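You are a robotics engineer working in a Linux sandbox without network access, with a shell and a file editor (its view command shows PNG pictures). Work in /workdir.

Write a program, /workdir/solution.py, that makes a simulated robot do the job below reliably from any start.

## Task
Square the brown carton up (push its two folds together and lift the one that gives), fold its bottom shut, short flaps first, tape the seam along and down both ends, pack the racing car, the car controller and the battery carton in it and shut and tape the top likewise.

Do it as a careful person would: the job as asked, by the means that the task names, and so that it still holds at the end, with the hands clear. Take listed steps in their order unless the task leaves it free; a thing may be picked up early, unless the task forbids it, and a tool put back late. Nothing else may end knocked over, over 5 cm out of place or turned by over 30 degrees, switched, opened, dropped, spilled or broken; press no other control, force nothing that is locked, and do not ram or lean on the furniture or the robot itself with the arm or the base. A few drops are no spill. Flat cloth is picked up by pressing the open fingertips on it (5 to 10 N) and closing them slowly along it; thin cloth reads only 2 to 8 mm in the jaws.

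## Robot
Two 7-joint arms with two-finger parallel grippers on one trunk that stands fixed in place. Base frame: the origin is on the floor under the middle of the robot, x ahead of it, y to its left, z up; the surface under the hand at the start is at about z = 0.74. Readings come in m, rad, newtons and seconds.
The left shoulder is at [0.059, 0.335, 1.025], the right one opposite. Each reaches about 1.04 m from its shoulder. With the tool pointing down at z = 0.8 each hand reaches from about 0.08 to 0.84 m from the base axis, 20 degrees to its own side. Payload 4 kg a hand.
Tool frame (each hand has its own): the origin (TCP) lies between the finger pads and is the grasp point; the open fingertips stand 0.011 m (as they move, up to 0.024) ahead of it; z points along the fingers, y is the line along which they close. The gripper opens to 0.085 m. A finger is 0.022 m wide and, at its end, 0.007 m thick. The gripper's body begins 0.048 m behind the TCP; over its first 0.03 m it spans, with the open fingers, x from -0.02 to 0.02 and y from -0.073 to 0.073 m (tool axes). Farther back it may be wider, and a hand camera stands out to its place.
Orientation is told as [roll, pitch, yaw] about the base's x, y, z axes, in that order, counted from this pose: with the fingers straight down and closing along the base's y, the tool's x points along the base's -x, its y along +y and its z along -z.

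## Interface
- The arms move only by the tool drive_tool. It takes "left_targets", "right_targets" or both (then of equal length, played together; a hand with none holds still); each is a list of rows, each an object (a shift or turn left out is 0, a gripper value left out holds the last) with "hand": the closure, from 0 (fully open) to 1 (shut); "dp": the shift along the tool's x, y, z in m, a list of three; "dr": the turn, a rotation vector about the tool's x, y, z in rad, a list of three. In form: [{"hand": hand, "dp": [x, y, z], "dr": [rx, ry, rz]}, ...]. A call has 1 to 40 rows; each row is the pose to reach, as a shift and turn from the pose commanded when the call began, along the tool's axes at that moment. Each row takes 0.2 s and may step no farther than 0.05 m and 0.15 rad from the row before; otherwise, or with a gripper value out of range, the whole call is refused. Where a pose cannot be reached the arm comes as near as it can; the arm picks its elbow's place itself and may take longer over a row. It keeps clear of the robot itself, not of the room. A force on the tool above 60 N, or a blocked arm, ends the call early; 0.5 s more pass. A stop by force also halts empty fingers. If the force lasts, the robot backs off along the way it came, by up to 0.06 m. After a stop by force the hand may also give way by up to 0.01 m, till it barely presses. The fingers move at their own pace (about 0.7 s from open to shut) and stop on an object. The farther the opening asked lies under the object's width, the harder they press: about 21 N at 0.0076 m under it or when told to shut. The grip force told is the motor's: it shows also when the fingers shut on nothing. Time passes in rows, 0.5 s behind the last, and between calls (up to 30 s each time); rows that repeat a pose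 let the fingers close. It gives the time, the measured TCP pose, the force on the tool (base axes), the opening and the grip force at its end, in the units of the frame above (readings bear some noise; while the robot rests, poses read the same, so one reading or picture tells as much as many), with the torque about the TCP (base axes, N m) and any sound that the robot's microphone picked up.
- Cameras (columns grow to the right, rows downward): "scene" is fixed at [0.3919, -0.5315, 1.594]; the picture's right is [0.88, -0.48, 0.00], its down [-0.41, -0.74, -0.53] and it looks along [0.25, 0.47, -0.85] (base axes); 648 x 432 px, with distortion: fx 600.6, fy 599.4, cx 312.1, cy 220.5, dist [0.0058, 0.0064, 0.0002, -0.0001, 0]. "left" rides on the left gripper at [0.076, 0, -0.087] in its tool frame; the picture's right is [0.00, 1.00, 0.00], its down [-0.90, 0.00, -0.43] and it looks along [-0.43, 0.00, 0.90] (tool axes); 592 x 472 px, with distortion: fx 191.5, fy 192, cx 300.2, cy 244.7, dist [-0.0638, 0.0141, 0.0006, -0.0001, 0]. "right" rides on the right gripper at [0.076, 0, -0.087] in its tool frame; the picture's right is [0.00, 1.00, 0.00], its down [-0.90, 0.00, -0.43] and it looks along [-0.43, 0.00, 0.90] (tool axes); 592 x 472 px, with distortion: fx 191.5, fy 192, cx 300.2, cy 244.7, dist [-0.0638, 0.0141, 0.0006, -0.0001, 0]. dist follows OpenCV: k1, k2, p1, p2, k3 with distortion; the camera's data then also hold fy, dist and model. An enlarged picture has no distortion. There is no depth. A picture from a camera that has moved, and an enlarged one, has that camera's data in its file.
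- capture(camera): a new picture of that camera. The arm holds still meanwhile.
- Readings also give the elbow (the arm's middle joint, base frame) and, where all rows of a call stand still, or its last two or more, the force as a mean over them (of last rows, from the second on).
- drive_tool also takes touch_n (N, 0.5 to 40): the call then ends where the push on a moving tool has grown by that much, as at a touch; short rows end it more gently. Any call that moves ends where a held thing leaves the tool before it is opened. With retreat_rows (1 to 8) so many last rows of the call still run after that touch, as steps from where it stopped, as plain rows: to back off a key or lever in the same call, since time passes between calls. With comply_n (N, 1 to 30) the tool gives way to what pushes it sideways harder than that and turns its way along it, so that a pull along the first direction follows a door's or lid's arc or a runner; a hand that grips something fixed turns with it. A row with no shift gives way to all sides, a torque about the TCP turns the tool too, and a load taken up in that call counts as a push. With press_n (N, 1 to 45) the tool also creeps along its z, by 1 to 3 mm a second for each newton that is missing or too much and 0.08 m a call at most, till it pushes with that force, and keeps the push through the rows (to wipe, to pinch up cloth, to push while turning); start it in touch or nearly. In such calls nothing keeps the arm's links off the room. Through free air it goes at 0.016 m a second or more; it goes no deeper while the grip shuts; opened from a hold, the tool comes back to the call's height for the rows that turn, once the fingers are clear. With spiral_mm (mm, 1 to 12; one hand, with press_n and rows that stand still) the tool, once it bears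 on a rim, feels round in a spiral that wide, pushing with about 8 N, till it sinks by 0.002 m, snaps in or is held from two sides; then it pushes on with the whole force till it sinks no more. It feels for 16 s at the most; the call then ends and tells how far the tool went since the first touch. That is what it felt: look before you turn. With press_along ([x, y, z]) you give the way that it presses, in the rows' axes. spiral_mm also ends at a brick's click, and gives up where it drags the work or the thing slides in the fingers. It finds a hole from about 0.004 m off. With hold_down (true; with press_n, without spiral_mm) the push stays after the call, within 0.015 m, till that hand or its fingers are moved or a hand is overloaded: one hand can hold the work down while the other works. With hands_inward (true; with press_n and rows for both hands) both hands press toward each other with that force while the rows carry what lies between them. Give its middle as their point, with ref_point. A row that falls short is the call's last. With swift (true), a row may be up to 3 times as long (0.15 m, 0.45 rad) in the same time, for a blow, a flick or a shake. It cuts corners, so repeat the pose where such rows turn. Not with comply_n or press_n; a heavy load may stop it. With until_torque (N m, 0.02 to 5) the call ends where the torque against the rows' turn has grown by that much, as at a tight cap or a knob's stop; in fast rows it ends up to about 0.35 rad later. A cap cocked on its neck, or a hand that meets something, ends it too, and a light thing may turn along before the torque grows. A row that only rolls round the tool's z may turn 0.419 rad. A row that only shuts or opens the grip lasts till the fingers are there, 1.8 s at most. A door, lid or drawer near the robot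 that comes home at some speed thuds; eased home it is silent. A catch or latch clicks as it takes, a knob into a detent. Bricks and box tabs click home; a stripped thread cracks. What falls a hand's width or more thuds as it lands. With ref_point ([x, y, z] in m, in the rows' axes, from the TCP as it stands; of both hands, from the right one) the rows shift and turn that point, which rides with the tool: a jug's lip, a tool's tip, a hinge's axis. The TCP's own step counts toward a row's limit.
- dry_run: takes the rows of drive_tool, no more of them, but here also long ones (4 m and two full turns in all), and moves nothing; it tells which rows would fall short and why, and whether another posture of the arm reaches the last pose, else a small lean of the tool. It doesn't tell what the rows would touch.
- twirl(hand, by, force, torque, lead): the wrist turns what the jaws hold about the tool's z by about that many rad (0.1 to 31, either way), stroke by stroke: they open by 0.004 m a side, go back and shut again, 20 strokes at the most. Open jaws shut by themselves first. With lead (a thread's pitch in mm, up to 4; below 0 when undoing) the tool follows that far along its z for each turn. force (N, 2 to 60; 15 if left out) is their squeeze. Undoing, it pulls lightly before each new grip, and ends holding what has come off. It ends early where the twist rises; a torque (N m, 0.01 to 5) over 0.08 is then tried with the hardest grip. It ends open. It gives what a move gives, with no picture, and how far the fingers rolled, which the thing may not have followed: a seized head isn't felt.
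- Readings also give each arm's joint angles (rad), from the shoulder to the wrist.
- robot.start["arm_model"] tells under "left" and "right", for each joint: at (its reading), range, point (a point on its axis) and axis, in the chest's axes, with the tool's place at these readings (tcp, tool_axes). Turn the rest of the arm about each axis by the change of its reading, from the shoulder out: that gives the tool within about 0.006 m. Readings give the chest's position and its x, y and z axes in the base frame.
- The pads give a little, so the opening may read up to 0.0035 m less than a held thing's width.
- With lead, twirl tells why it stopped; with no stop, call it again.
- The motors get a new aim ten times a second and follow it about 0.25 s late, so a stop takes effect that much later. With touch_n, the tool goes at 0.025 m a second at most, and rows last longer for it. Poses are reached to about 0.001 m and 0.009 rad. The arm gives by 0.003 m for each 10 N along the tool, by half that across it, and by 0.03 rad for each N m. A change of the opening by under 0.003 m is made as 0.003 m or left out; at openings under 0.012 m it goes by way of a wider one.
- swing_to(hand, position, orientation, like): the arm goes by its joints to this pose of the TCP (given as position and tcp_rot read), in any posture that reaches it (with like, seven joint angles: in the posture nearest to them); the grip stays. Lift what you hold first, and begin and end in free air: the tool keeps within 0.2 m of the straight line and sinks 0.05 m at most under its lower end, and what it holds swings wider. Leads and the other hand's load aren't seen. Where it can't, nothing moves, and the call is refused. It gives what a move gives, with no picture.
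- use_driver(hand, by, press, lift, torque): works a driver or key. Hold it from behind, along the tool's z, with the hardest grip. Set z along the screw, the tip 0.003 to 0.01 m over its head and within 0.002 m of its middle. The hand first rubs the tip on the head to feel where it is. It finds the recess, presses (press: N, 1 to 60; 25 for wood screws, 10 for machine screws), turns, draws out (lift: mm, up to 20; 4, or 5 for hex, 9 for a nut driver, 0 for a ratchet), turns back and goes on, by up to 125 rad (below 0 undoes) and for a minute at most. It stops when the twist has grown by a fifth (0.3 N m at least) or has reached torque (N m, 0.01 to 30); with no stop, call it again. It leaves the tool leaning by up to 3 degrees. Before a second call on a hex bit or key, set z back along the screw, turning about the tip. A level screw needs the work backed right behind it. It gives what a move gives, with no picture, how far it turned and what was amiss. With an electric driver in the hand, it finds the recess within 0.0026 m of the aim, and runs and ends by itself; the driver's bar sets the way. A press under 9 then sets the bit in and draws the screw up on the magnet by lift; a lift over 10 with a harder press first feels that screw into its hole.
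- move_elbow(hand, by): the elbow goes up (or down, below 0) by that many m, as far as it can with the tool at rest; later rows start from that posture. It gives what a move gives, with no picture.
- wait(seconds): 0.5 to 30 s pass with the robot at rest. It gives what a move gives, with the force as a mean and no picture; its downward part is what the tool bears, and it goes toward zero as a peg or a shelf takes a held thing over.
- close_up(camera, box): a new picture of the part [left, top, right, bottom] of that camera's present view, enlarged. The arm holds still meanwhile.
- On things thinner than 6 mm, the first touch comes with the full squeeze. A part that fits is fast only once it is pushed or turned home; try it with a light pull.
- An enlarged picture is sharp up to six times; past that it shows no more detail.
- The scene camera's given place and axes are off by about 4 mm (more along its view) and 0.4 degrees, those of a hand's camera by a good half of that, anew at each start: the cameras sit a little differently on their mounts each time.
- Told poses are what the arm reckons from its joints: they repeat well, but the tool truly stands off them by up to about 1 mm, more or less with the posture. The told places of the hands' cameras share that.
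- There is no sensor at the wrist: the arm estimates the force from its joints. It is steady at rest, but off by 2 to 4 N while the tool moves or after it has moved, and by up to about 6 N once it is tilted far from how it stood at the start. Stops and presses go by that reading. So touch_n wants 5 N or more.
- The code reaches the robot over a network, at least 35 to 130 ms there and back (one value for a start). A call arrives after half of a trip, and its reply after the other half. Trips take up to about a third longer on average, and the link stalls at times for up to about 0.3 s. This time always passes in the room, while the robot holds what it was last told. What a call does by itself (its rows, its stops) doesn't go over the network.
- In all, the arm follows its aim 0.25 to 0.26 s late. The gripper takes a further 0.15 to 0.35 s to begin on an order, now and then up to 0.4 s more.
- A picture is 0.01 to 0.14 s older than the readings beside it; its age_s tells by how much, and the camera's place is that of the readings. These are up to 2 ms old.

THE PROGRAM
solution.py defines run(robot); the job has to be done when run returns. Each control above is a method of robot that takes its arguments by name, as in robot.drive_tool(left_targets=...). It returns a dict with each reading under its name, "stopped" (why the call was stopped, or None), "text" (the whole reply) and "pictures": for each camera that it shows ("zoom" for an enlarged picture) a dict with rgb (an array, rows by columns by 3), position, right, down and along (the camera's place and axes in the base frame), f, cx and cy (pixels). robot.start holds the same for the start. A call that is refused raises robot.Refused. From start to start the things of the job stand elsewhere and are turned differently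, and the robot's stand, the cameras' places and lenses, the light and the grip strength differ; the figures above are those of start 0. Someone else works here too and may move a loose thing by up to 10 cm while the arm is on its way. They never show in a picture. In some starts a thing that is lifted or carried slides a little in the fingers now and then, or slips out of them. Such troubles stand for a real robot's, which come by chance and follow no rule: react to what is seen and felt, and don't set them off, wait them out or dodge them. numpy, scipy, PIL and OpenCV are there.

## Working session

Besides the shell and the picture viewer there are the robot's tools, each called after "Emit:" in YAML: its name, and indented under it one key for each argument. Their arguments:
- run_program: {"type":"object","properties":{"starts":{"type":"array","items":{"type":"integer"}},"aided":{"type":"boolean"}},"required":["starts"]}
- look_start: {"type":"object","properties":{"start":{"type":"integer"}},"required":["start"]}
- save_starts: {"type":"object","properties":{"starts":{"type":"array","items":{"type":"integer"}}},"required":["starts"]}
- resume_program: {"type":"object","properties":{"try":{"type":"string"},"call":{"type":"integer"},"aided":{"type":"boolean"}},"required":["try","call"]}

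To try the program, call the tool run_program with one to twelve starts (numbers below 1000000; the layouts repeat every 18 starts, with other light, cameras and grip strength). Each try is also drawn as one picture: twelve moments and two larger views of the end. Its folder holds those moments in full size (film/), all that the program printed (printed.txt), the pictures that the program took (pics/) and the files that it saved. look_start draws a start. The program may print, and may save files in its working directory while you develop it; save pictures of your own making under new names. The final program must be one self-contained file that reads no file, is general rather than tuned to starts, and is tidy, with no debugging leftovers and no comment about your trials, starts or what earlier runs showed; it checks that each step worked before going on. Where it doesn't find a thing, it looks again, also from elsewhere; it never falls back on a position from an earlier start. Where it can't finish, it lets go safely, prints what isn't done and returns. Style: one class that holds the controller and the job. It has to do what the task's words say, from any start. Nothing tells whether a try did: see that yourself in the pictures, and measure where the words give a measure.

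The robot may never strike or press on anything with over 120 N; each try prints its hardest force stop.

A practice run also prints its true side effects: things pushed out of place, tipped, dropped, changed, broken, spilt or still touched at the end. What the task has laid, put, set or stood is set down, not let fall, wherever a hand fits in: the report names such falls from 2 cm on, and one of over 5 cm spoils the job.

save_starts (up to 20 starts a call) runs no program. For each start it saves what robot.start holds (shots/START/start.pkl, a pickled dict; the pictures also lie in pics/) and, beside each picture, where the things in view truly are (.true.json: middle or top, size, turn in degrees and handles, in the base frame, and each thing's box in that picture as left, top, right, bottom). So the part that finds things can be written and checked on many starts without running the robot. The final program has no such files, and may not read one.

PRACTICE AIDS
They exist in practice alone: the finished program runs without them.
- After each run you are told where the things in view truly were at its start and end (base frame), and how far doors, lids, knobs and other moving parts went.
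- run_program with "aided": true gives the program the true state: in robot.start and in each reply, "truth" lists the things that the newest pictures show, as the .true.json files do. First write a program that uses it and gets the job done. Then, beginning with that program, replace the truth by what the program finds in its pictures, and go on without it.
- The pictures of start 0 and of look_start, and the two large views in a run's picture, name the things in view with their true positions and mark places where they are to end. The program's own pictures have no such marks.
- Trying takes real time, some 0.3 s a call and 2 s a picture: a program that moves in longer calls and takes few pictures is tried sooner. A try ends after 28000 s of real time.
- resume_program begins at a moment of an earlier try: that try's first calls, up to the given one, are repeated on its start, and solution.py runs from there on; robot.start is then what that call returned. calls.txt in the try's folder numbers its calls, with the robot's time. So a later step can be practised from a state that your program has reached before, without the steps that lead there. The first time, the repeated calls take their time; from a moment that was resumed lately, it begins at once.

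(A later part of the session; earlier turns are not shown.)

View /workdir/tmp/m.png

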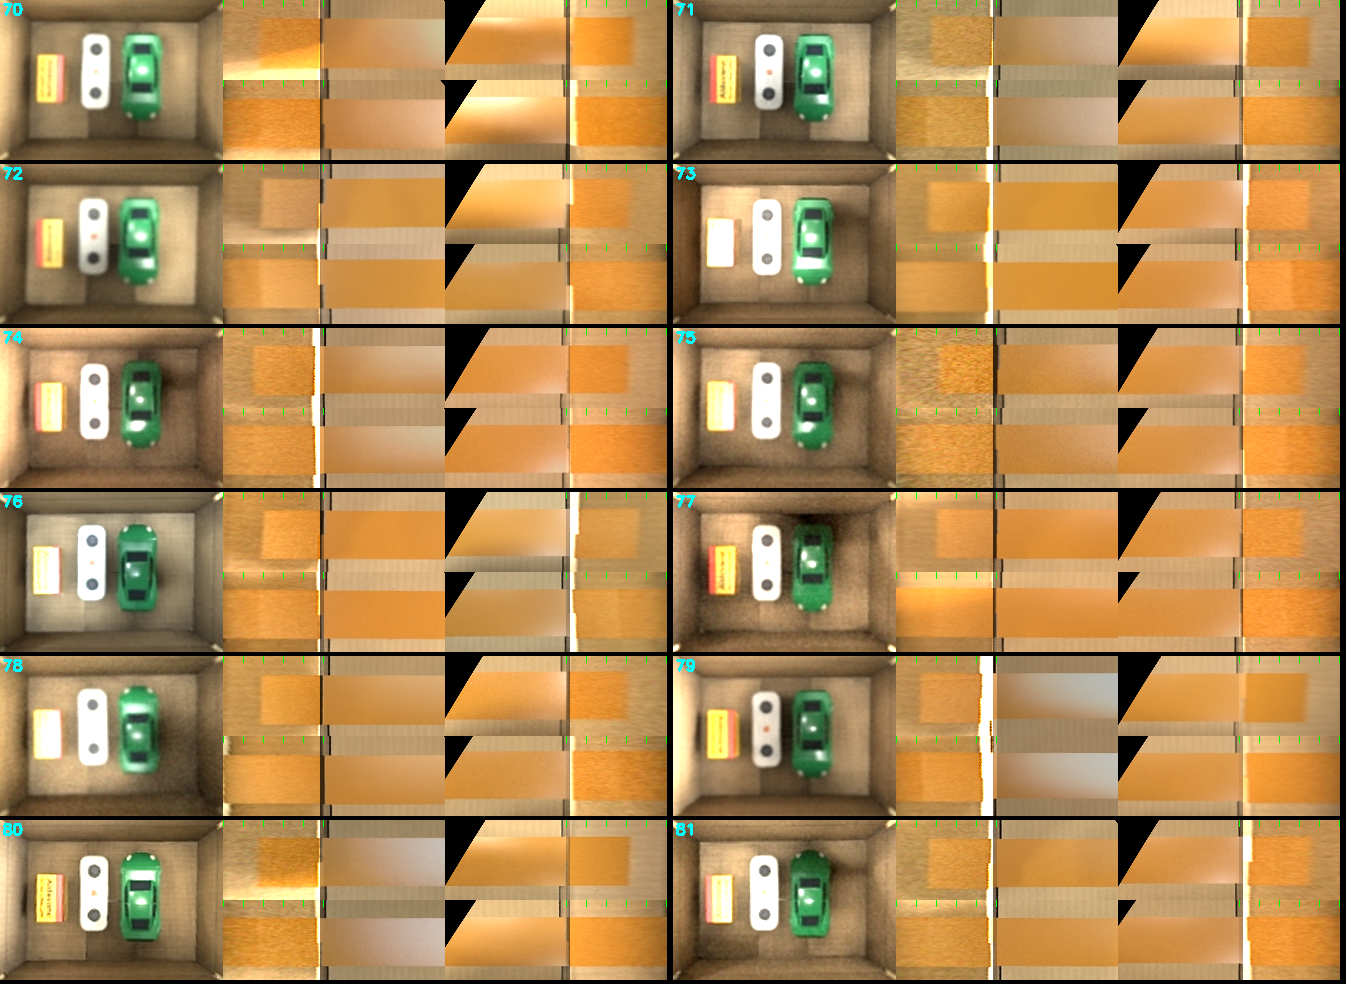

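Emit:
run_program:
  starts: [82,83,84,85,86,87,88,89,90,91,92,93]

```text
start 82: the program ran to its end; ended at 687 s after 325 calls; force stops 0; side effects: none; picture: runs/084_start82/film.png
truly, at the start (base frame, m): brown carton middle [0.651, -0.171, 0.742], turned -93.0 degrees; racing car middle [0.462, -0.02, 0.758], turned 88.0 degrees; brown carton inside top [0.606, -0.168, 0.828], turned -93.0 degrees; car controller middle [0.622, 0.029, 0.756], turned 127.0 degrees; battery carton middle [0.763, 0.071, 0.766], turned 60.0 degrees; spoiler middle [0.615, 0.205, 0.771], turned -90.0 degrees; brown carton back bottom flap middle [0.547, -0.335, 0.752], turned to 0.0 degrees (shut 90.0, open 0.0); brown carton right bottom flap middle [0.549, -0.37, 0.745], turned to -0.0 degrees (shut 90.0, open 0.0); lamp bar middle [0.57, 0.278, 0.76], turned -90.0 degrees; brown carton back wall middle [0.641, -0.341, 0.752], turned to 178.0 degrees (shut 90.0, open 0.0); brown carton right wall middle [0.639, -0.376, 0.745], turned to 2.0 degrees (shut 90.0, open 0.0); aerial tube middle [0.65, 0.335, 0.818], turned -90.0 degrees; bumper middle [0.57, 0.342, 0.762], turned -90.0 degrees; brown carton front bottom flap middle [0.557, -0.165, 0.742], turned to 0.0 degrees (shut 90.0, open 0.0); red tape gun middle [0.615, -0.534, 0.769], turned 15.0 degrees; brown carton back top flap middle [0.734, -0.346, 0.752], turned to 0.0 degrees (shut 90.0, open 0.0)
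truly, at the end (base frame, m): brown carton middle [0.478, -0.058, 0.792], turned 18.0 degrees; lamp bar middle [0.57, 0.278, 0.76], turned -90.0 degrees; spoiler middle [0.615, 0.205, 0.771], turned -90.0 degrees; bumper middle [0.57, 0.342, 0.762], turned -90.0 degrees; aerial tube middle [0.65, 0.335, 0.818], turned -90.0 degrees; red tape gun middle [0.616, -0.533, 0.769], turned 15.0 degrees; brown carton back top flap middle [0.517, -0.183, 0.843], turned to 90.2 degrees (shut 90.0, open 0.0); brown carton back wall middle [0.531, -0.224, 0.792], turned to 89.6 degrees (shut 90.0, open 0.0); truck body middle [0.743, 0.285, 0.784], turned -90.0 degrees; brown carton left top flap middle [0.43, -0.166, 0.839], turned to 90.0 degrees (shut 90.0, open 0.0); brown carton front top flap middle [0.491, -0.099, 0.843], turned to 90.3 degrees (shut 90.0, open 0.0); brown carton left wall middle [0.389, -0.179, 0.792], turned to 90.4 degrees (shut 90.0, open 0.0); brown carton right top flap middle [0.579, -0.116, 0.839], turned to 90.0 degrees (shut 90.0, open 0.0)
truly, parts that move: brown carton back bottom flap turns from 90 (shut) to 0 (open) degrees: 0 at the start, -1.3 to 90.3 on the way, 90 at the end; brown carton right bottom flap turns from 90 (shut) to 0 (open) degrees: -0 at the start, -0 to 91.1 on the way, 89.7 at the end; brown carton back wall turns from 90 (shut) to 0 (open) degrees: 178 at the start, 46.7 to 178 on the way, 89.6 at the end; brown carton right wall turns from 90 (shut) to 0 (open) degrees: 2 at the start, 2 to 133.4 on the way, 90.4 at the end; brown carton front bottom flap turns from 90 (shut) to 0 (open) degrees: 0 at the start, -1.5 to 90.3 on the way, 90 at the end; brown carton back top flap turns from 90 (shut) to 0 (open)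 degrees: 0 at the start, -1 to 90.3 on the way, 90.2 at the end; brown carton right top flap turns from 90 (shut) to 0 (open) degrees: -0 at the start, -0 to 91 on the way, 90 at the end; brown carton left bottom flap turns from 90 (shut) to 0 (open) degrees: 0 at the start, 0 to 91.3 on the way, 89.7 at the end
The carton is packed and taped.

start 83: the program ran to its end; ended at 670 s after 328 calls; force stops 0; side effects: none; picture: runs/084_start83/film.png
truly, at the start (base frame, m): racing car middle [0.54, 0.094, 0.758], turned -82.0 degrees; brown carton inside top [0.6, -0.11, 0.828], turned -123.0 degrees; car controller middle [0.428, -0.005, 0.756], turned -64.0 degrees; battery carton middle [0.672, 0.124, 0.766], turned -89.0 degrees; spoiler middle [0.615, 0.255, 0.771], turned -90.0 degrees; lamp bar middle [0.57, 0.328, 0.76], turned -90.0 degrees; brown carton back bottom flap middle [0.466, -0.226, 0.752], turned to 0.0 degrees (shut 90.0, open 0.0); brown carton right bottom flap middle [0.45, -0.257, 0.745], turned to -0.0 degrees (shut 90.0, open 0.0); brown carton back wall middle [0.545, -0.277, 0.752], turned to 178.0 degrees (shut 90.0, open 0.0); aerial tube middle [0.65, 0.385, 0.818], turned -90.0 degrees; brown carton right wall middle [0.526, -0.306, 0.745], turned to 2.0 degrees (shut 90.0, open 0.0); bumper middle [0.57, 0.392, 0.762], turned -90.0 degrees; brown carton back top flap middle [0.624, -0.328, 0.752], turned to 0.0 degrees (shut 90.0, open 0.0); brown carton right top flap middle [0.601, -0.355, 0.745], turned to -0.0 degrees (shut 90.0, open 0.0); bumper middle [0.57, 0.442, 0.762], turned -90.0 degrees; truck body middle [0.743, 0.335, 0.784], turned -90.0 degrees
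truly, at the end (base frame, m): brown carton middle [0.473, -0.061, 0.792], turned 20.0 degrees; spoiler middle [0.615, 0.255, 0.771], turned -90.0 degrees; lamp bar middle [0.57, 0.328, 0.76], turned -90.0 degrees; aerial tube middle [0.65, 0.385, 0.818], turned -90.0 degrees; bumper middle [0.57, 0.392, 0.762], turned -90.0 degrees; bumper middle [0.57, 0.442, 0.762], turned -90.0 degrees; brown carton back top flap middle [0.513, -0.185, 0.843], turned to 90.2 degrees (shut 90.0, open 0.0); red tape gun middle [0.656, -0.522, 0.769], turned 0.0 degrees; brown carton back wall middle [0.528, -0.226, 0.792], turned to 89.0 degrees (shut 90.0, open 0.0); brown carton left top flap middle [0.426, -0.171, 0.839], turned to 90.0 degrees (shut 90.0, open 0.0); brown carton front top flap middle [0.487, -0.102, 0.843], turned to 90.3 degrees (shut 90.0, open 0.0); truck body middle [0.743, 0.335, 0.784], turned -90.0 degrees; brown carton left wall middle [0.385, -0.185, 0.792], turned to 91.0 degrees (shut 90.0, open 0.0); brown carton right top flap middle [0.574, -0.116, 0.839], turned to 90.0 degrees (shut 90.0, open 0.0)
truly, parts that move: brown carton back bottom flap turns from 90 (shut) to 0 (open) degrees: 0 at the start, -1.5 to 90.3 on the way, 90 at the end; brown carton right bottom flap turns from 90 (shut) to 0 (open) degrees: -0 at the start, -0 to 91.4 on the way, 89.7 at the end; brown carton back wall turns from 90 (shut) to 0 (open) degrees: 178 at the start, 45.7 to 178 on the way, 89 at the end; brown carton right wall turns from 90 (shut) to 0 (open) degrees: 2 at the start, 2 to 134.3 on the way, 91 at the end; brown carton back top flap turns from 90 (shut) to 0 (open) degrees: 0 at the start, -1.4 to 90.3 on the way, 90.2 at the end; brown carton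 right top flap turns from 90 (shut) to 0 (open) degrees: -0 at the start, -0 to 91.4 on the way, 90 at the end; brown carton left bottom flap turns from 90 (shut) to 0 (open) degrees: 0 at the start, 0 to 91.3 on the way, 89.7 at the end; brown carton front bottom flap turns from 90 (shut) to 0 (open) degrees: 0 at the start, -1.5 to 90.3 on the way, 90 at the end
The carton is packed and taped.

start 84: the program ran to its end; ended at 1007 s after 512 calls; force stops 1, the hardest at 72 N; side effects: none; picture: runs/084_start84/film.png
truly, at the start (base frame, m): racing car middle [0.404, 0.167, 0.758], turned -7.0 degrees; brown carton inside top [0.485, -0.025, 0.828], turned -149.0 degrees; car controller middle [0.655, 0.143, 0.756], turned 49.0 degrees; battery carton middle [0.773, 0.119, 0.766], turned 118.0 degrees; brown carton back top flap middle [0.411, -0.231, 0.752], turned to 0.0 degrees (shut 90.0, open 0.0); brown carton back wall middle [0.363, -0.151, 0.752], turned to 178.0 degrees (shut 90.0, open 0.0); brown carton right top flap middle [0.379, -0.246, 0.745], turned to -0.0 degrees (shut 90.0, open 0.0); spoiler middle [0.565, 0.305, 0.771], turned -90.0 degrees; brown carton back bottom flap middle [0.314, -0.071, 0.752], turned to 0.0 degrees (shut 90.0, open 0.0); brown carton front top flap middle [0.556, -0.143, 0.742], turned to 0.0 degrees (shut 90.0, open 0.0); brown carton left top flap middle [0.584, -0.122, 0.749], turned to 0.0 degrees (shut 90.0, open 0.0); brown carton left wall middle [0.538, -0.045, 0.749], turned to 2.0 degrees (shut 90.0, open 0.0); lamp bar middle [0.52, 0.378, 0.76], turned -90.0 degrees; brown carton left bottom flap middle [0.491, 0.032, 0.749], turned to 0.0 degrees (shut 90.0, open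 0.0); brown carton front bottom flap middle [0.459, 0.017, 0.742], turned to 0.0 degrees (shut 90.0, open 0.0); aerial tube middle [0.6, 0.435, 0.818], turned -90.0 degrees
truly, at the end (base frame, m): brown carton middle [0.478, -0.06, 0.792], turned 19.0 degrees; spoiler middle [0.565, 0.305, 0.771], turned -90.0 degrees; lamp bar middle [0.52, 0.378, 0.76], turned -90.0 degrees; red tape gun middle [0.576, -0.505, 0.769], turned -11.0 degrees; aerial tube middle [0.6, 0.435, 0.818], turned -90.0 degrees; bumper middle [0.52, 0.442, 0.762], turned -90.0 degrees; brown carton back top flap middle [0.521, -0.184, 0.843], turned to 90.2 degrees (shut 90.0, open 0.0); truck body middle [0.693, 0.385, 0.784], turned -90.0 degrees; brown carton back wall middle [0.534, -0.225, 0.792], turned to 90.2 degrees (shut 90.0, open 0.0); brown carton left top flap middle [0.432, -0.168, 0.839], turned to 90.0 degrees (shut 90.0, open 0.0); bumper middle [0.52, 0.492, 0.762], turned -90.0 degrees; brown carton front top flap middle [0.492, -0.101, 0.843], turned to 90.3 degrees (shut 90.0, open 0.0); brown carton left wall middle [0.391, -0.182, 0.792], turned to 89.8 degrees (shut 90.0, open 0.0); brown carton right top flap middle [0.581, -0.117, 0.839], turned to 90.0 degrees (shut 90.0, open 0.0)
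truly, parts that move: brown carton back top flap turns from 90 (shut) to 0 (open) degrees: 0 at the start, -1.4 to 90.3 on the way, 90.2 at the end; brown carton back wall turns from 90 (shut) to 0 (open) degrees: 178 at the start, 45.7 to 178 on the way, 90.2 at the end; brown carton right top flap turns from 90 (shut) to 0 (open) degrees: -0 at the start, -0 to 90.2 on the way, 90 at the end; brown carton back bottom flap turns from 90 (shut) to 0 (open) degrees: 0 at the start, -1.3 to 90.3 on the way, 90 at the end; brown carton front top flap turns from 90 (shut) to 0 (open) degrees: 0 at the start, -1.7 to 90.3 on the way, 90.3 at the end; brown carton left top flap turns from 90 (shut) to 0 (open) degrees: 0 at the start, 0 to 90.6 on the way, 90 at the end; brown carton left wall turns from 90 (shut) to 0 (open) degrees: 2 at the start, 2 to 134.3 on the way, 89.8 at the end; brown carton left bottom flap turns from 90 (shut) to 0 (open) degrees: 0 at the start, 0 to 91.5 on the way, 89.7 at the end
Trouble: the tape does not cover the seam and both ends
Trouble: a move ended early: right hand out of reach, approached as far as the arm can: row 9 (row 9: joint 4 at its end (1 is at the shoulder); short by 0.012 m and 0.07 rad)
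While letting go: a move ended early: right hand out of reach, approached as far as the arm can: row 1 (row 1: joint 4 at its end (1 is at the shoulder); short by 0.022 m and 0.0 rad)
Trouble: a move ended early: stopped in row 10 (left hand): the force on the tool passed its limit at 72 N (the readings are from after the stop) (hand on the other arm); the commanded pose is now the measured one
Trouble: a move ended early: stopped in row 4 (right hand): the force on the tool changed by as much as was asked; the commanded pose now lies on the row's line, as far along as the tool got
The carton is packed and taped.

start 85: the program ran to its end; ended at 694 s after 342 calls; force stops 0; side effects: none; picture: runs/084_start85/film.png
truly, at the start (base frame, m): brown carton middle [0.652, -0.14, 0.742], turned -82.0 degrees; racing car middle [0.596, 0.073, 0.758], turned 126.0 degrees; brown carton inside top [0.608, -0.146, 0.828], turned -82.0 degrees; car controller middle [0.718, 0.102, 0.756], turned 115.0 degrees; battery carton middle [0.861, 0.111, 0.766], turned 143.0 degrees; spoiler middle [0.665, 0.255, 0.771], turned -90.0 degrees; lamp bar middle [0.62, 0.328, 0.76], turned -90.0 degrees; brown carton left bottom flap middle [0.558, -0.118, 0.749], turned to 0.0 degrees (shut 90.0, open 0.0); brown carton front bottom flap middle [0.559, -0.153, 0.742], turned to 0.0 degrees (shut 90.0, open 0.0); bumper middle [0.62, 0.392, 0.762], turned -90.0 degrees; aerial tube middle [0.7, 0.385, 0.818], turned -90.0 degrees; brown carton back bottom flap middle [0.584, -0.321, 0.752], turned to 0.0 degrees (shut 90.0, open 0.0); bumper middle [0.62, 0.442, 0.762], turned -90.0 degrees; brown carton left wall middle [0.647, -0.105, 0.749],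 turned to 2.0 degrees (shut 90.0, open 0.0); brown carton right bottom flap middle [0.593, -0.356, 0.745], turned to -0.0 degrees (shut 90.0, open 0.0); truck body middle [0.793, 0.335, 0.784], turned -90.0 degrees
truly, at the end (base frame, m): brown carton middle [0.475, -0.06, 0.792], turned 19.0 degrees; spoiler middle [0.665, 0.255, 0.771], turned -90.0 degrees; lamp bar middle [0.62, 0.328, 0.76], turned -90.0 degrees; red tape gun middle [0.592, -0.563, 0.769], turned 28.0 degrees; bumper middle [0.62, 0.392, 0.762], turned -90.0 degrees; aerial tube middle [0.7, 0.385, 0.818], turned -90.0 degrees; brown carton back top flap middle [0.514, -0.184, 0.843], turned to 90.3 degrees (shut 90.0, open 0.0); brown carton back wall middle [0.527, -0.225, 0.792], turned to 89.1 degrees (shut 90.0, open 0.0); bumper middle [0.62, 0.442, 0.762], turned -90.0 degrees; brown carton left top flap middle [0.427, -0.168, 0.839], turned to 90.0 degrees (shut 90.0, open 0.0); brown carton front top flap middle [0.489, -0.101, 0.843], turned to 90.3 degrees (shut 90.0, open 0.0); brown carton left wall middle [0.386, -0.181, 0.792], turned to 90.9 degrees (shut 90.0, open 0.0); brown carton right top flap middle [0.575, -0.117, 0.839], turned to 90.0 degrees (shut 90.0, open 0.0); truck body middle [0.793, 0.335, 0.784], turned -90.0 degrees
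truly, parts that move: brown carton left bottom flap turns from 90 (shut) to 0 (open) degrees: 0 at the start, 0 to 91.1 on the way, 89.7 at the end; brown carton front bottom flap turns from 90 (shut) to 0 (open) degrees: 0 at the start, -1.5 to 90.3 on the way, 90 at the end; brown carton back bottom flap turns from 90 (shut) to 0 (open) degrees: 0 at the start, -1.4 to 90.3 on the way, 90 at the end; brown carton left wall turns from 90 (shut) to 0 (open) degrees: 2 at the start, 2 to 133.2 on the way, 90.9 at the end; brown carton right bottom flap turns from 90 (shut) to 0 (open) degrees: -0 at the start, -0 to 91.1 on the way, 89.7 at the end; brown carton back wall turns from 90 (shut) to 0 (open) degrees: 178 at the start, 46.8 to 178 on the way, 89.1 at the end; brown carton back top flap turns from 90 (shut) to 0 (open) degrees: 0 at the start, -1.1 to 90.3 on the way, 90.3 at the end; brown carton left top flap turns from 90 (shut) to 0 (open) degrees: 0 at the start, 0 to 91.3 on the way, 90 at the end
Trouble: a move ended early: the car controller slipped out of the fingers
The carton is packed and taped.

start 86: the program ran to its end; ended at 688 s after 323 calls; force stops 0; side effects: none; picture: runs/084_start86/film.png
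truly, at the start (base frame, m): racing car middle [0.476, -0.004, 0.758], turned 29.0 degrees; brown carton inside top [0.485, -0.299, 0.828], turned -137.0 degrees; car controller middle [0.72, 0.024, 0.756], turned -158.0 degrees; battery carton middle [0.691, -0.064, 0.766], turned 147.0 degrees; brown carton back top flap middle [0.457, -0.516, 0.752], turned to 0.0 degrees (shut 90.0, open 0.0); spoiler middle [0.565, 0.155, 0.771], turned -90.0 degrees; brown carton back wall middle [0.392, -0.448, 0.752], turned to 178.0 degrees (shut 90.0, open 0.0); brown carton front top flap middle [0.58, -0.4, 0.742], turned to 0.0 degrees (shut 90.0, open 0.0); brown carton left top flap middle [0.603, -0.373, 0.749], turned to 0.0 degrees (shut 90.0, open 0.0); red tape gun middle [0.571, -0.628, 0.769], turned 25.0 degrees; brown carton left wall middle [0.541, -0.307, 0.749], turned to 2.0 degrees (shut 90.0, open 0.0); brown carton back bottom flap middle [0.328, -0.38, 0.752], turned to 0.0 degrees (shut 90.0, open 0.0); brown carton left bottom flap middle [0.479, -0.242, 0.749], turned to 0.0 degrees (shut 90.0, open 0.0); lamp bar middle [0.52, 0.228, 0.76], turned -90.0 degrees; brown carton right bottom flap middle [0.305, -0.407, 0.745], turned to -0.0 degrees (shut 90.0, open 0.0); brown carton front bottom flap middle [0.451, -0.263, 0.742], turned to 0.0 degrees (shut 90.0, open 0.0)
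truly, at the end (base frame, m): brown carton middle [0.477, -0.059, 0.792], turned 19.0 degrees; aerial tube middle [0.6, 0.285, 0.818], turned -90.0 degrees; lamp bar middle [0.52, 0.228, 0.76], turned -90.0 degrees; bumper middle [0.52, 0.292, 0.762], turned -90.0 degrees; spoiler middle [0.565, 0.155, 0.771], turned -90.0 degrees; bumper middle [0.52, 0.342, 0.762], turned -90.0 degrees; truck body middle [0.693, 0.235, 0.784], turned -90.0 degrees; red tape gun middle [0.572, -0.628, 0.769], turned 25.0 degrees; brown carton back top flap middle [0.518, -0.183, 0.843], turned to 90.2 degrees (shut 90.0, open 0.0); brown carton back wall middle [0.532, -0.224, 0.792], turned to 89.8 degrees (shut 90.0, open 0.0); brown carton left top flap middle [0.43, -0.167, 0.839], turned to 90.0 degrees (shut 90.0, open 0.0); brown carton front top flap middle [0.491, -0.1, 0.843], turned to 90.3 degrees (shut 90.0, open 0.0); post stopper middle [0.71, 0.397, 0.761], turned -90.0 degrees; brown carton left wall middle [0.389, -0.18, 0.792], turned to 90.2 degrees (shut 90.0, open 0.0); truck chassis middle [0.583, 0.54, 0.806], turned -90.0 degrees; brown carton right top flap middle [0.579, -0.116, 0.839], turned to 90.0 degrees (shut 90.0, open 0.0)
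truly, parts that move: brown carton back top flap turns from 90 (shut) to 0 (open) degrees: 0 at the start, -0.7 to 90.3 on the way, 90.2 at the end; brown carton back wall turns from 90 (shut) to 0 (open) degrees: 178 at the start, 46.2 to 178 on the way, 89.8 at the end; brown carton front top flap turns from 90 (shut) to 0 (open) degrees: 0 at the start, -1.4 to 90.3 on the way, 90.3 at the end; brown carton left top flap turns from 90 (shut) to 0 (open) degrees: 0 at the start, 0 to 91.2 on the way, 90 at the end; brown carton left wall turns from 90 (shut) to 0 (open) degrees: 2 at the start, 2 to 133.8 on the way, 90.2 at the end; brown carton back bottom flap turns from 90 (shut) to 0 (open) degrees: 0 at the start, -1.4 to 90.3 on the way, 90 at the end; brown carton left bottom flap turns from 90 (shut) to 0 (open) degrees: 0 at the start, 0 to 91.2 on the way, 89.7 at the end; brown carton right bottom flap turns from 90 (shut) to 0 (open) degrees: -0 at the start, -0 to 91.2 on the way, 89.7 at the end
The carton is packed and taped.

start 87: the program ran to its end; ended at 699 s after 329 calls; force stops 0; side effects: none; picture: runs/084_start87/film.png
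truly, at the start (base frame, m): brown carton middle [0.55, -0.155, 0.742], turned 172.0 degrees; racing car middle [0.47, 0.202, 0.758], turned -168.0 degrees; brown carton inside top [0.556, -0.111, 0.828], turned 172.0 degrees; car controller middle [0.624, 0.055, 0.756], turned 161.0 degrees; battery carton middle [0.689, 0.177, 0.766], turned -81.0 degrees; brown carton front top flap middle [0.536, -0.247, 0.742], turned to 0.0 degrees (shut 90.0, open 0.0); brown carton left top flap middle [0.571, -0.249, 0.749], turned to 0.0 degrees (shut 90.0, open 0.0); brown carton back top flap middle [0.368, -0.223, 0.752], turned to 0.0 degrees (shut 90.0, open 0.0); brown carton right top flap middle [0.334, -0.214, 0.745], turned to -0.0 degrees (shut 90.0, open 0.0); brown carton left wall middle [0.584, -0.16, 0.749], turned to 2.0 degrees (shut 90.0, open 0.0); brown carton back wall middle [0.382, -0.13, 0.752], turned to 178.0 degrees (shut 90.0, open 0.0); spoiler middle [0.665, 0.305, 0.771], turned -90.0 degrees; lamp bar middle [0.62, 0.378, 0.76], turned -90.0 degrees; brown carton left bottom flap middle [0.597, -0.071, 0.749], turned to 0.0 degrees (shut 90.0, open 0.0); brown carton front bottom flap middle [0.563, -0.062, 0.742], turned to 0.0 degrees (shut 90.0, open 0.0); brown carton back bottom flap middle [0.395, -0.037, 0.752], turned to 0.0 degrees (shut 90.0, open 0.0)
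truly, at the end (base frame, m): brown carton middle [0.475, -0.062, 0.792], turned 20.0 degrees; spoiler middle [0.665, 0.305, 0.771], turned -90.0 degrees; lamp bar middle [0.62, 0.378, 0.76], turned -90.0 degrees; brown carton back top flap middle [0.515, -0.186, 0.843], turned to 90.3 degrees (shut 90.0, open 0.0); brown carton back wall middle [0.53, -0.227, 0.792], turned to 88.8 degrees (shut 90.0, open 0.0); bumper middle [0.62, 0.442, 0.762], turned -90.0 degrees; brown carton left top flap middle [0.429, -0.171, 0.839], turned to 90.0 degrees (shut 90.0, open 0.0); aerial tube middle [0.7, 0.435, 0.818], turned -90.0 degrees; brown carton front top flap middle [0.49, -0.102, 0.843], turned to 90.3 degrees (shut 90.0, open 0.0); brown carton left wall middle [0.388, -0.185, 0.792], turned to 91.2 degrees (shut 90.0, open 0.0); brown carton right top flap middle [0.577, -0.117, 0.839], turned to 90.0 degrees (shut 90.0, open 0.0)
truly, parts that move: brown carton front top flap turns from 90 (shut) to 0 (open) degrees: 0 at the start, -2.4 to 90.3 on the way, 90.3 at the end; brown carton left top flap turns from 90 (shut) to 0 (open) degrees: 0 at the start, 0 to 91.3 on the way, 90 at the end; brown carton back top flap turns from 90 (shut) to 0 (open) degrees: 0 at the start, -0.9 to 90.3 on the way, 90.3 at the end; brown carton right top flap turns from 90 (shut) to 0 (open) degrees: -0 at the start, -0.1 to 91.9 on the way, 90 at the end; brown carton left wall turns from 90 (shut) to 0 (open) degrees: 2 at the start, 2 to 133.7 on the way, 91.2 at the end; brown carton back wall turns from 90 (shut) to 0 (open) degrees: 178 at the start, 46.3 to 178 on the way, 88.8 at the end; brown carton left bottom flap turns from 90 (shut) to 0 (open) degrees: 0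 at the start, 0 to 92 on the way, 89.7 at the end; brown carton front bottom flap turns from 90 (shut) to 0 (open) degrees: 0 at the start, -1.5 to 90.3 on the way, 90 at the end
The carton is packed and taped.

start 88: the program ran to its end; ended at 678 s after 333 calls; force stops 0; side effects: none; picture: runs/084_start88/film.png
truly, at the start (base frame, m): racing car middle [0.571, 0.197, 0.758], turned -90.0 degrees; brown carton inside top [0.6, -0.034, 0.828], turned -105.0 degrees; car controller middle [0.494, 0.22, 0.756], turned 88.0 degrees; battery carton middle [0.748, 0.186, 0.766], turned -16.0 degrees; brown carton back bottom flap middle [0.509, -0.186, 0.752], turned to 0.0 degrees (shut 90.0, open 0.0); brown carton right bottom flap middle [0.504, -0.221, 0.745], turned to -0.0 degrees (shut 90.0, open 0.0); brown carton back wall middle [0.6, -0.21, 0.752], turned to 178.0 degrees (shut 90.0, open 0.0); brown carton right wall middle [0.591, -0.244, 0.745], turned to 2.0 degrees (shut 90.0, open 0.0); brown carton back top flap middle [0.691, -0.234, 0.752], turned to 0.0 degrees (shut 90.0, open 0.0); brown carton right top flap middle [0.678, -0.267, 0.745], turned to -0.0 degrees (shut 90.0, open 0.0); brown carton front bottom flap middle [0.553, -0.022, 0.742], turned to 0.0 degrees (shut 90.0, open 0.0); brown carton left bottom flap middle [0.565, 0.011, 0.749], turned to 0.0 degrees (shut 90.0, open 0.0); spoiler middle [0.615, 0.355, 0.771], turned -90.0 degrees; brown carton left wall middle [0.652, -0.012, 0.749], turned to 2.0 degrees (shut 90.0, open 0.0); lamp bar middle [0.57, 0.428, 0.76], turned -90.0 degrees; brown carton front top flap middle [0.734, -0.07, 0.742], turned to 0.0 degrees (shut 90.0, open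 0.0)
truly, at the end (base frame, m): brown carton middle [0.478, -0.058, 0.792], turned 20.0 degrees; spoiler middle [0.615, 0.355, 0.771], turned -90.0 degrees; lamp bar middle [0.57, 0.428, 0.76], turned -90.0 degrees; brown carton back top flap middle [0.521, -0.182, 0.843], turned to 90.3 degrees (shut 90.0, open 0.0); brown carton back wall middle [0.536, -0.222, 0.792], turned to 89.6 degrees (shut 90.0, open 0.0); brown carton left top flap middle [0.433, -0.167, 0.839], turned to 90.0 degrees (shut 90.0, open 0.0); aerial tube middle [0.65, 0.485, 0.818], turned -90.0 degrees; brown carton front top flap middle [0.493, -0.099, 0.843], turned to 90.3 degrees (shut 90.0, open 0.0); bumper middle [0.57, 0.492, 0.762], turned -90.0 degrees; red tape gun middle [0.707, -0.468, 0.769], turned 22.0 degrees; brown carton left wall middle [0.392, -0.182, 0.792], turned to 90.4 degrees (shut 90.0, open 0.0); brown carton right top flap middle [0.581, -0.114, 0.839], turned to 90.0 degrees (shut 90.0, open 0.0); bumper middle [0.57, 0.542, 0.762], turned -90.0 degrees; truck body middle [0.743, 0.435, 0.784], turned -90.0 degrees
truly, parts that move: brown carton back bottom flap turns from 90 (shut) to 0 (open) degrees: 0 at the start, -1.4 to 90.3 on the way, 90 at the end; brown carton right bottom flap turns from 90 (shut) to 0 (open) degrees: -0 at the start, -0 to 91.7 on the way, 89.7 at the end; brown carton back wall turns from 90 (shut) to 0 (open) degrees: 178 at the start, 45.8 to 178 on the way, 89.6 at the end; brown carton right wall turns from 90 (shut) to 0 (open) degrees: 2 at the start, 2 to 134.2 on the way, 90.4 at the end; brown carton back top flap turns from 90 (shut) to 0 (open) degrees: 0 at the start, -0.8 to 90.3 on the way, 90.3 at the end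; brown carton right top flap turns from 90 (shut) to 0 (open) degrees: -0 at the start, -0 to 90.5 on the way, 90 at the end; brown carton front bottom flap turns from 90 (shut) to 0 (open) degrees: 0 at the start, -1.5 to 90.3 on the way, 90 at the end; brown carton left bottom flap turns from 90 (shut) to 0 (open) degrees: 0 at the start, 0 to 91.8 on the way, 89.7 at the end
The carton is packed and taped.

start 89: the program ran to its end; ended at 717 s after 348 calls; force stops 0; side effects: none; picture: runs/084_start89/film.png
truly, at the start (base frame, m): racing car middle [0.527, 0.148, 0.758], turned -47.0 degrees; brown carton inside top [0.649, -0.083, 0.828], turned -155.0 degrees; car controller middle [0.701, 0.164, 0.756], turned -97.0 degrees; battery carton middle [0.854, 0.141, 0.766], turned 129.0 degrees; brown carton back wall middle [0.514, -0.195, 0.752], turned to 178.0 degrees (shut 90.0, open 0.0); brown carton right wall middle [0.482, -0.21, 0.745], turned to 2.0 degrees (shut 90.0, open 0.0); brown carton back bottom flap middle [0.475, -0.11, 0.752], turned to 0.0 degrees (shut 90.0, open 0.0); brown carton right bottom flap middle [0.444, -0.128, 0.745], turned to -0.0 degrees (shut 90.0, open 0.0); brown carton back top flap middle [0.554, -0.28, 0.752], turned to 0.0 degrees (shut 90.0, open 0.0); spoiler middle [0.665, 0.305, 0.771], turned -90.0 degrees; brown carton right top flap middle [0.52, -0.291, 0.745], turned to -0.0 degrees (shut 90.0, open 0.0); lamp bar middle [0.62, 0.378, 0.76], turned -90.0 degrees; brown carton front bottom flap middle [0.629, -0.038, 0.742], turned to 0.0 degrees (shut 90.0, open 0.0); brown carton left wall middle [0.7, -0.108, 0.749], turned to 2.0 degrees (shut 90.0, open 0.0);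 brown carton front top flap middle [0.708, -0.208, 0.742], turned to 0.0 degrees (shut 90.0, open 0.0); brown carton left bottom flap middle [0.662, -0.027, 0.749], turned to 0.0 degrees (shut 90.0, open 0.0)
truly, at the end (base frame, m): brown carton middle [0.473, -0.063, 0.792], turned 20.0 degrees; spoiler middle [0.665, 0.305, 0.771], turned -90.0 degrees; lamp bar middle [0.62, 0.378, 0.76], turned -90.0 degrees; brown carton back top flap middle [0.516, -0.187, 0.843], turned to 90.3 degrees (shut 90.0, open 0.0); brown carton back wall middle [0.531, -0.227, 0.792], turned to 89.2 degrees (shut 90.0, open 0.0); brown carton left top flap middle [0.428, -0.173, 0.839], turned to 90.0 degrees (shut 90.0, open 0.0); bumper middle [0.62, 0.442, 0.762], turned -90.0 degrees; red tape gun middle [0.68, -0.489, 0.769], turned 10.0 degrees; aerial tube middle [0.7, 0.435, 0.818], turned -90.0 degrees; brown carton front top flap middle [0.488, -0.104, 0.843], turned to 90.3 degrees (shut 90.0, open 0.0); brown carton left wall middle [0.388, -0.187, 0.792], turned to 90.8 degrees (shut 90.0, open 0.0); bumper middle [0.62, 0.492, 0.762], turned -90.0 degrees; brown carton right top flap middle [0.576, -0.118, 0.839], turned to 90.0 degrees (shut 90.0, open 0.0)
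truly, parts that move: brown carton back wall turns from 90 (shut) to 0 (open) degrees: 178 at the start, 46.3 to 178 on the way, 89.2 at the end; brown carton right wall turns from 90 (shut) to 0 (open) degrees: 2 at the start, 2 to 133.7 on the way, 90.8 at the end; brown carton back bottom flap turns from 90 (shut) to 0 (open) degrees: 0 at the start, -1.4 to 90.3 on the way, 90 at the end; brown carton right bottom flap turns from 90 (shut) to 0 (open) degrees: -0 at the start, -0 to 91 on the way, 89.7 at the end; brown carton back top flap turns from 90 (shut) to 0 (open) degrees: 0 at the start, -0.8 to 90.3 on the way, 90.3 at the end; brown carton right top flap turns from 90 (shut) to 0 (open) degrees: -0 at the start, -0.1 to 91.5 on the way, 90 at the end; brown carton front bottom flap turns from 90 (shut) to 0 (open) degrees: 0 at the start, -1.5 to 90.3 on the way, 90 at the end; brown carton left wall turns from 90 (shut) to 0 (open) degrees: 2 at the start, 2 to 133.7 on the way, 90.8 at the end
Trouble: a move ended early: the car controller slipped out of the fingers
The carton is packed and taped.

start 90: the program ran to its end; ended at 705 s after 335 calls; force stops 0; side effects: none; picture: runs/084_start90/film.png
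truly, at the start (base frame, m): racing car middle [0.758, 0.018, 0.758], turned 94.0 degrees; brown carton inside top [0.597, -0.062, 0.828], turned -178.0 degrees; car controller middle [0.68, 0.145, 0.756], turned -96.0 degrees; battery carton middle [0.83, 0.157, 0.766], turned -42.0 degrees; brown carton back top flap middle [0.431, -0.205, 0.752], turned to 0.0 degrees (shut 90.0, open 0.0); brown carton back wall middle [0.428, -0.111, 0.752], turned to 178.0 degrees (shut 90.0, open 0.0); brown carton back bottom flap middle [0.426, -0.018, 0.752], turned to 0.0 degrees (shut 90.0, open 0.0); brown carton front top flap middle [0.601, -0.201, 0.742], turned to 0.0 degrees (shut 90.0, open 0.0); brown carton left top flap middle [0.636, -0.196, 0.749], turned to 0.0 degrees (shut 90.0, open 0.0); brown carton left wall middle [0.633, -0.106, 0.749], turned to 2.0 degrees (shut 90.0, open 0.0); spoiler middle [0.665, 0.305, 0.771], turned -90.0 degrees; brown carton front bottom flap middle [0.596, -0.013, 0.742], turned to 0.0 degrees (shut 90.0, open 0.0); brown carton left bottom flap middle [0.631, -0.016, 0.749], turned to 0.0 degrees (shut 90.0, open 0.0); lamp bar middle [0.62, 0.378, 0.76], turned -90.0 degrees
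truly, at the end (base frame, m): brown carton middle [0.475, -0.061, 0.792], turned 19.0 degrees; spoiler middle [0.665, 0.305, 0.771], turned -90.0 degrees; lamp bar middle [0.62, 0.378, 0.76], turned -90.0 degrees; brown carton back top flap middle [0.515, -0.185, 0.843], turned to 90.2 degrees (shut 90.0, open 0.0); brown carton back wall middle [0.529, -0.226, 0.792], turned to 89.0 degrees (shut 90.0, open 0.0); bumper middle [0.62, 0.442, 0.762], turned -90.0 degrees; brown carton left top flap middle [0.428, -0.17, 0.839], turned to 90.0 degrees (shut 90.0, open 0.0); red tape gun middle [0.679, -0.49, 0.769], turned 10.0 degrees; aerial tube middle [0.7, 0.435, 0.818], turned -90.0 degrees; brown carton front top flap middle [0.489, -0.102, 0.843], turned to 90.3 degrees (shut 90.0, open 0.0); brown carton left wall middle [0.387, -0.184, 0.792], turned to 91.0 degrees (shut 90.0, open 0.0); bumper middle [0.62, 0.492, 0.762], turned -90.0 degrees; brown carton right top flap middle [0.576, -0.117, 0.839], turned to 90.0 degrees (shut 90.0, open 0.0)
truly, parts that move: brown carton back top flap turns from 90 (shut) to 0 (open) degrees: 0 at the start, -0.9 to 90.3 on the way, 90.2 at the end; brown carton back wall turns from 90 (shut) to 0 (open) degrees: 178 at the start, 46 to 178 on the way, 89 at the end; brown carton back bottom flap turns from 90 (shut) to 0 (open) degrees: 0 at the start, -1.4 to 90.3 on the way, 90 at the end; brown carton front top flap turns from 90 (shut) to 0 (open) degrees: 0 at the start, -2 to 90.3 on the way, 90.3 at the end; brown carton left top flap turns from 90 (shut) to 0 (open) degrees: 0 at the start, 0 to 90 on the way, 90 at the end; brown carton left wall turns from 90 (shut) to 0 (open) degrees: 2 at the start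, 2 to 134 on the way, 91 at the end; brown carton front bottom flap turns from 90 (shut) to 0 (open) degrees: 0 at the start, -1.5 to 90.3 on the way, 90 at the end; brown carton left bottom flap turns from 90 (shut) to 0 (open) degrees: 0 at the start, 0 to 91.2 on the way, 89.7 at the end
The carton is packed and taped.

start 91: the program ran to its end; ended at 685 s after 323 calls; force stops 0; side effects: none; picture: runs/084_start91/film.png
truly, at the start (base frame, m): brown carton middle [0.553, -0.21, 0.742], turned -81.0 degrees; racing car middle [0.396, 0.012, 0.758], turned 32.0 degrees; brown carton inside top [0.508, -0.217, 0.828], turned -81.0 degrees; car controller middle [0.534, 0.037, 0.756], turned -92.0 degrees; battery carton middle [0.606, 0.02, 0.766], turned 26.0 degrees; spoiler middle [0.565, 0.205, 0.771], turned -90.0 degrees; brown carton back bottom flap middle [0.485, -0.392, 0.752], turned to 0.0 degrees (shut 90.0, open 0.0); brown carton right bottom flap middle [0.494, -0.426, 0.745], turned to -0.0 degrees (shut 90.0, open 0.0); brown carton back wall middle [0.578, -0.378, 0.752], turned to 178.0 degrees (shut 90.0, open 0.0); brown carton right wall middle [0.583, -0.413, 0.745], turned to 2.0 degrees (shut 90.0, open 0.0); lamp bar middle [0.52, 0.278, 0.76], turned -90.0 degrees; red tape gun middle [0.594, -0.586, 0.769], turned 5.0 degrees; brown carton left bottom flap middle [0.458, -0.189, 0.749], turned to 0.0 degrees (shut 90.0, open 0.0); brown carton left wall middle [0.547, -0.175, 0.749], turned to 2.0 degrees (shut 90.0, open 0.0); brown carton back top flap middle [0.671, -0.364, 0.752], turned to 0.0 degrees (shut 90.0, open 0.0); brown carton right top flap middle [0.672, -0.399, 0.745], turned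 to -0.0 degrees (shut 90.0, open 0.0)
truly, at the end (base frame, m): brown carton middle [0.478, -0.059, 0.792], turned 19.0 degrees; spoiler middle [0.565, 0.205, 0.771], turned -90.0 degrees; aerial tube middle [0.6, 0.335, 0.818], turned -90.0 degrees; lamp bar middle [0.52, 0.278, 0.76], turned -90.0 degrees; bumper middle [0.52, 0.342, 0.762], turned -90.0 degrees; truck body middle [0.693, 0.285, 0.784], turned -90.0 degrees; red tape gun middle [0.596, -0.585, 0.769], turned 5.0 degrees; brown carton back top flap middle [0.519, -0.183, 0.843], turned to 90.3 degrees (shut 90.0, open 0.0); brown carton back wall middle [0.533, -0.224, 0.792], turned to 89.2 degrees (shut 90.0, open 0.0); brown carton left top flap middle [0.431, -0.168, 0.839], turned to 90.0 degrees (shut 90.0, open 0.0); brown carton front top flap middle [0.492, -0.1, 0.843], turned to 90.3 degrees (shut 90.0, open 0.0); brown carton left wall middle [0.391, -0.182, 0.792], turned to 90.8 degrees (shut 90.0, open 0.0); brown carton right top flap middle [0.579, -0.115, 0.839], turned to 90.0 degrees (shut 90.0, open 0.0); post stopper middle [0.71, 0.447, 0.761], turned -90.0 degrees
truly, parts that move: brown carton back bottom flap turns from 90 (shut) to 0 (open) degrees: 0 at the start, -1.5 to 90.3 on the way, 90 at the end; brown carton right bottom flap turns from 90 (shut) to 0 (open) degrees: -0 at the start, -0 to 91.8 on the way, 89.7 at the end; brown carton back wall turns from 90 (shut) to 0 (open) degrees: 178 at the start, 45.6 to 178 on the way, 89.2 at the end; brown carton right wall turns from 90 (shut) to 0 (open) degrees: 2 at the start, 2 to 134.5 on the way, 90.8 at the end; brown carton left bottom flap turns from 90 (shut) to 0 (open) degrees: 0 at the start, 0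 to 91.9 on the way, 89.7 at the end; brown carton left wall turns from 90 (shut) to 0 (open) degrees: 2 at the start, 2 to 134.4 on the way, 90.8 at the end; brown carton back top flap turns from 90 (shut) to 0 (open) degrees: 0 at the start, -1.3 to 90.3 on the way, 90.3 at the end; brown carton right top flap turns from 90 (shut) to 0 (open) degrees: -0 at the start, -0 to 91.5 on the way, 90 at the end
The carton is packed and taped.

start 92: the program ran to its end; ended at 668 s after 329 calls; force stops 0; side effects: none; picture: runs/084_start92/film.png
truly, at the start (base frame, m): brown carton middle [0.629, -0.187, 0.742], turned -99.0 degrees; racing car middle [0.537, 0.05, 0.758], turned -73.0 degrees; brown carton inside top [0.585, -0.181, 0.828], turned -99.0 degrees; car controller middle [0.688, 0.058, 0.756], turned -138.0 degrees; battery carton middle [0.421, -0.045, 0.766], turned -109.0 degrees; spoiler middle [0.615, 0.205, 0.771], turned -90.0 degrees; lamp bar middle [0.57, 0.278, 0.76], turned -90.0 degrees; aerial tube middle [0.65, 0.335, 0.818], turned -90.0 degrees; brown carton back bottom flap middle [0.511, -0.341, 0.752], turned to 0.0 degrees (shut 90.0, open 0.0); bumper middle [0.57, 0.342, 0.762], turned -90.0 degrees; truck body middle [0.743, 0.285, 0.784], turned -90.0 degrees; bumper middle [0.57, 0.392, 0.762], turned -90.0 degrees; brown carton back wall middle [0.604, -0.355, 0.752], turned to 178.0 degrees (shut 90.0, open 0.0); brown carton front bottom flap middle [0.537, -0.173, 0.742], turned to 0.0 degrees (shut 90.0, open 0.0); brown carton left bottom flap middle [0.546, -0.139, 0.749], turned to 0.0 degrees (shut 90.0, open 0.0); brown carton left wall middle [0.635, -0.153, 0.749], turned to 2.0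 degrees (shut 90.0, open 0.0)
truly, at the end (base frame, m): brown carton middle [0.477, -0.061, 0.792], turned 20.0 degrees; lamp bar middle [0.57, 0.278, 0.76], turned -90.0 degrees; spoiler middle [0.615, 0.205, 0.771], turned -90.0 degrees; bumper middle [0.57, 0.342, 0.762], turned -90.0 degrees; aerial tube middle [0.65, 0.335, 0.818], turned -90.0 degrees; bumper middle [0.57, 0.392, 0.762], turned -90.0 degrees; red tape gun middle [0.579, -0.611, 0.769], turned 36.0 degrees; brown carton back top flap middle [0.519, -0.185, 0.843], turned to 90.3 degrees (shut 90.0, open 0.0); brown carton back wall middle [0.534, -0.226, 0.792], turned to 89.3 degrees (shut 90.0, open 0.0); brown carton left top flap middle [0.432, -0.17, 0.839], turned to 90.0 degrees (shut 90.0, open 0.0); truck body middle [0.743, 0.285, 0.784], turned -90.0 degrees; brown carton front top flap middle [0.492, -0.102, 0.843], turned to 90.3 degrees (shut 90.0, open 0.0); brown carton left wall middle [0.391, -0.184, 0.792], turned to 90.7 degrees (shut 90.0, open 0.0); brown carton right top flap middle [0.58, -0.116, 0.839], turned to 90.0 degrees (shut 90.0, open 0.0)
truly, parts that move: brown carton back bottom flap turns from 90 (shut) to 0 (open) degrees: 0 at the start, -1.5 to 90.3 on the way, 90 at the end; brown carton back wall turns from 90 (shut) to 0 (open) degrees: 178 at the start, 47 to 178 on the way, 89.3 at the end; brown carton front bottom flap turns from 90 (shut) to 0 (open) degrees: 0 at the start, -1.4 to 90.3 on the way, 90 at the end; brown carton left bottom flap turns from 90 (shut) to 0 (open) degrees: 0 at the start, 0 to 91 on the way, 89.7 at the end; brown carton left wall turns from 90 (shut) to 0 (open) degrees: 2 at the start, 2 to 133 on the way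, 90.7 at the end; brown carton back top flap turns from 90 (shut) to 0 (open) degrees: 0 at the start, -1 to 90.3 on the way, 90.3 at the end; brown carton front top flap turns from 90 (shut) to 0 (open) degrees: 0 at the start, -0.8 to 90.3 on the way, 90.3 at the end; brown carton left top flap turns from 90 (shut) to 0 (open) degrees: 0 at the start, 0 to 91.2 on the way, 90 at the end
The carton is packed and taped.

start 93: the program ran to its end; ended at 683 s after 333 calls; force stops 0; side effects: none; picture: runs/084_start93/film.png
truly, at the start (base frame, m): brown carton middle [0.578, -0.166, 0.742], turned -74.0 degrees; racing car middle [0.471, 0.037, 0.758], turned 15.0 degrees; brown carton inside top [0.535, -0.178, 0.828], turned -74.0 degrees; car controller middle [0.657, 0.078, 0.756], turned 9.0 degrees; battery carton middle [0.759, 0.078, 0.766], turned -78.0 degrees; brown carton back bottom flap middle [0.535, -0.355, 0.752], turned to 0.0 degrees (shut 90.0, open 0.0); spoiler middle [0.615, 0.205, 0.771], turned -90.0 degrees; brown carton back wall middle [0.625, -0.329, 0.752], turned to 178.0 degrees (shut 90.0, open 0.0); lamp bar middle [0.57, 0.278, 0.76], turned -90.0 degrees; aerial tube middle [0.65, 0.335, 0.818], turned -90.0 degrees; brown carton front bottom flap middle [0.488, -0.191, 0.742], turned to 0.0 degrees (shut 90.0, open 0.0); bumper middle [0.57, 0.342, 0.762], turned -90.0 degrees; brown carton left bottom flap middle [0.482, -0.157, 0.749], turned to 0.0 degrees (shut 90.0, open 0.0); brown carton back top flap middle [0.715, -0.304, 0.752], turned to 0.0 degrees (shut 90.0, open 0.0); truck body middle [0.743, 0.285, 0.784], turned -90.0 degrees; red tape gun middle [0.543, -0.633, 0.769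], turned 23.0 degrees
truly, at the end (base frame, m): brown carton middle [0.475, -0.06, 0.792], turned 19.0 degrees; lamp bar middle [0.57, 0.278, 0.76], turned -90.0 degrees; spoiler middle [0.615, 0.205, 0.771], turned -90.0 degrees; bumper middle [0.57, 0.342, 0.762], turned -90.0 degrees; aerial tube middle [0.65, 0.335, 0.818], turned -90.0 degrees; bumper middle [0.57, 0.392, 0.762], turned -90.0 degrees; red tape gun middle [0.544, -0.633, 0.769], turned 23.0 degrees; brown carton back top flap middle [0.516, -0.183, 0.843], turned to 90.3 degrees (shut 90.0, open 0.0); brown carton back wall middle [0.53, -0.224, 0.792], turned to 90.0 degrees (shut 90.0, open 0.0); brown carton left top flap middle [0.428, -0.167, 0.839], turned to 90.0 degrees (shut 90.0, open 0.0); truck body middle [0.743, 0.285, 0.784], turned -90.0 degrees; brown carton front top flap middle [0.488, -0.101, 0.843], turned to 90.3 degrees (shut 90.0, open 0.0); brown carton left wall middle [0.387, -0.181, 0.792], turned to 90.0 degrees (shut 90.0, open 0.0); brown carton right top flap middle [0.577, -0.117, 0.839], turned to 90.0 degrees (shut 90.0, open 0.0)
truly, parts that move: brown carton back bottom flap turns from 90 (shut) to 0 (open) degrees: 0 at the start, -1.5 to 90.3 on the way, 90 at the end; brown carton back wall turns from 90 (shut) to 0 (open) degrees: 178 at the start, 46.7 to 178 on the way, 90 at the end; brown carton front bottom flap turns from 90 (shut) to 0 (open) degrees: 0 at the start, -1.5 to 90.3 on the way, 90 at the end; brown carton left bottom flap turns from 90 (shut) to 0 (open) degrees: 0 at the start, 0 to 90.7 on the way, 89.7 at the end; brown carton back top flap turns from 90 (shut) to 0 (open) degrees: 0 at the start, -0.9 to 90.3 on the way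, 90.3 at the end; brown carton left wall turns from 90 (shut) to 0 (open) degrees: 2 at the start, 2 to 133.3 on the way, 90 at the end; brown carton left top flap turns from 90 (shut) to 0 (open) degrees: 0 at the start, 0 to 90.6 on the way, 90 at the end; brown carton front top flap turns from 90 (shut) to 0 (open) degrees: 0 at the start, -1.5 to 90.3 on the way, 90.3 at the end
The carton is packed and taped.
```

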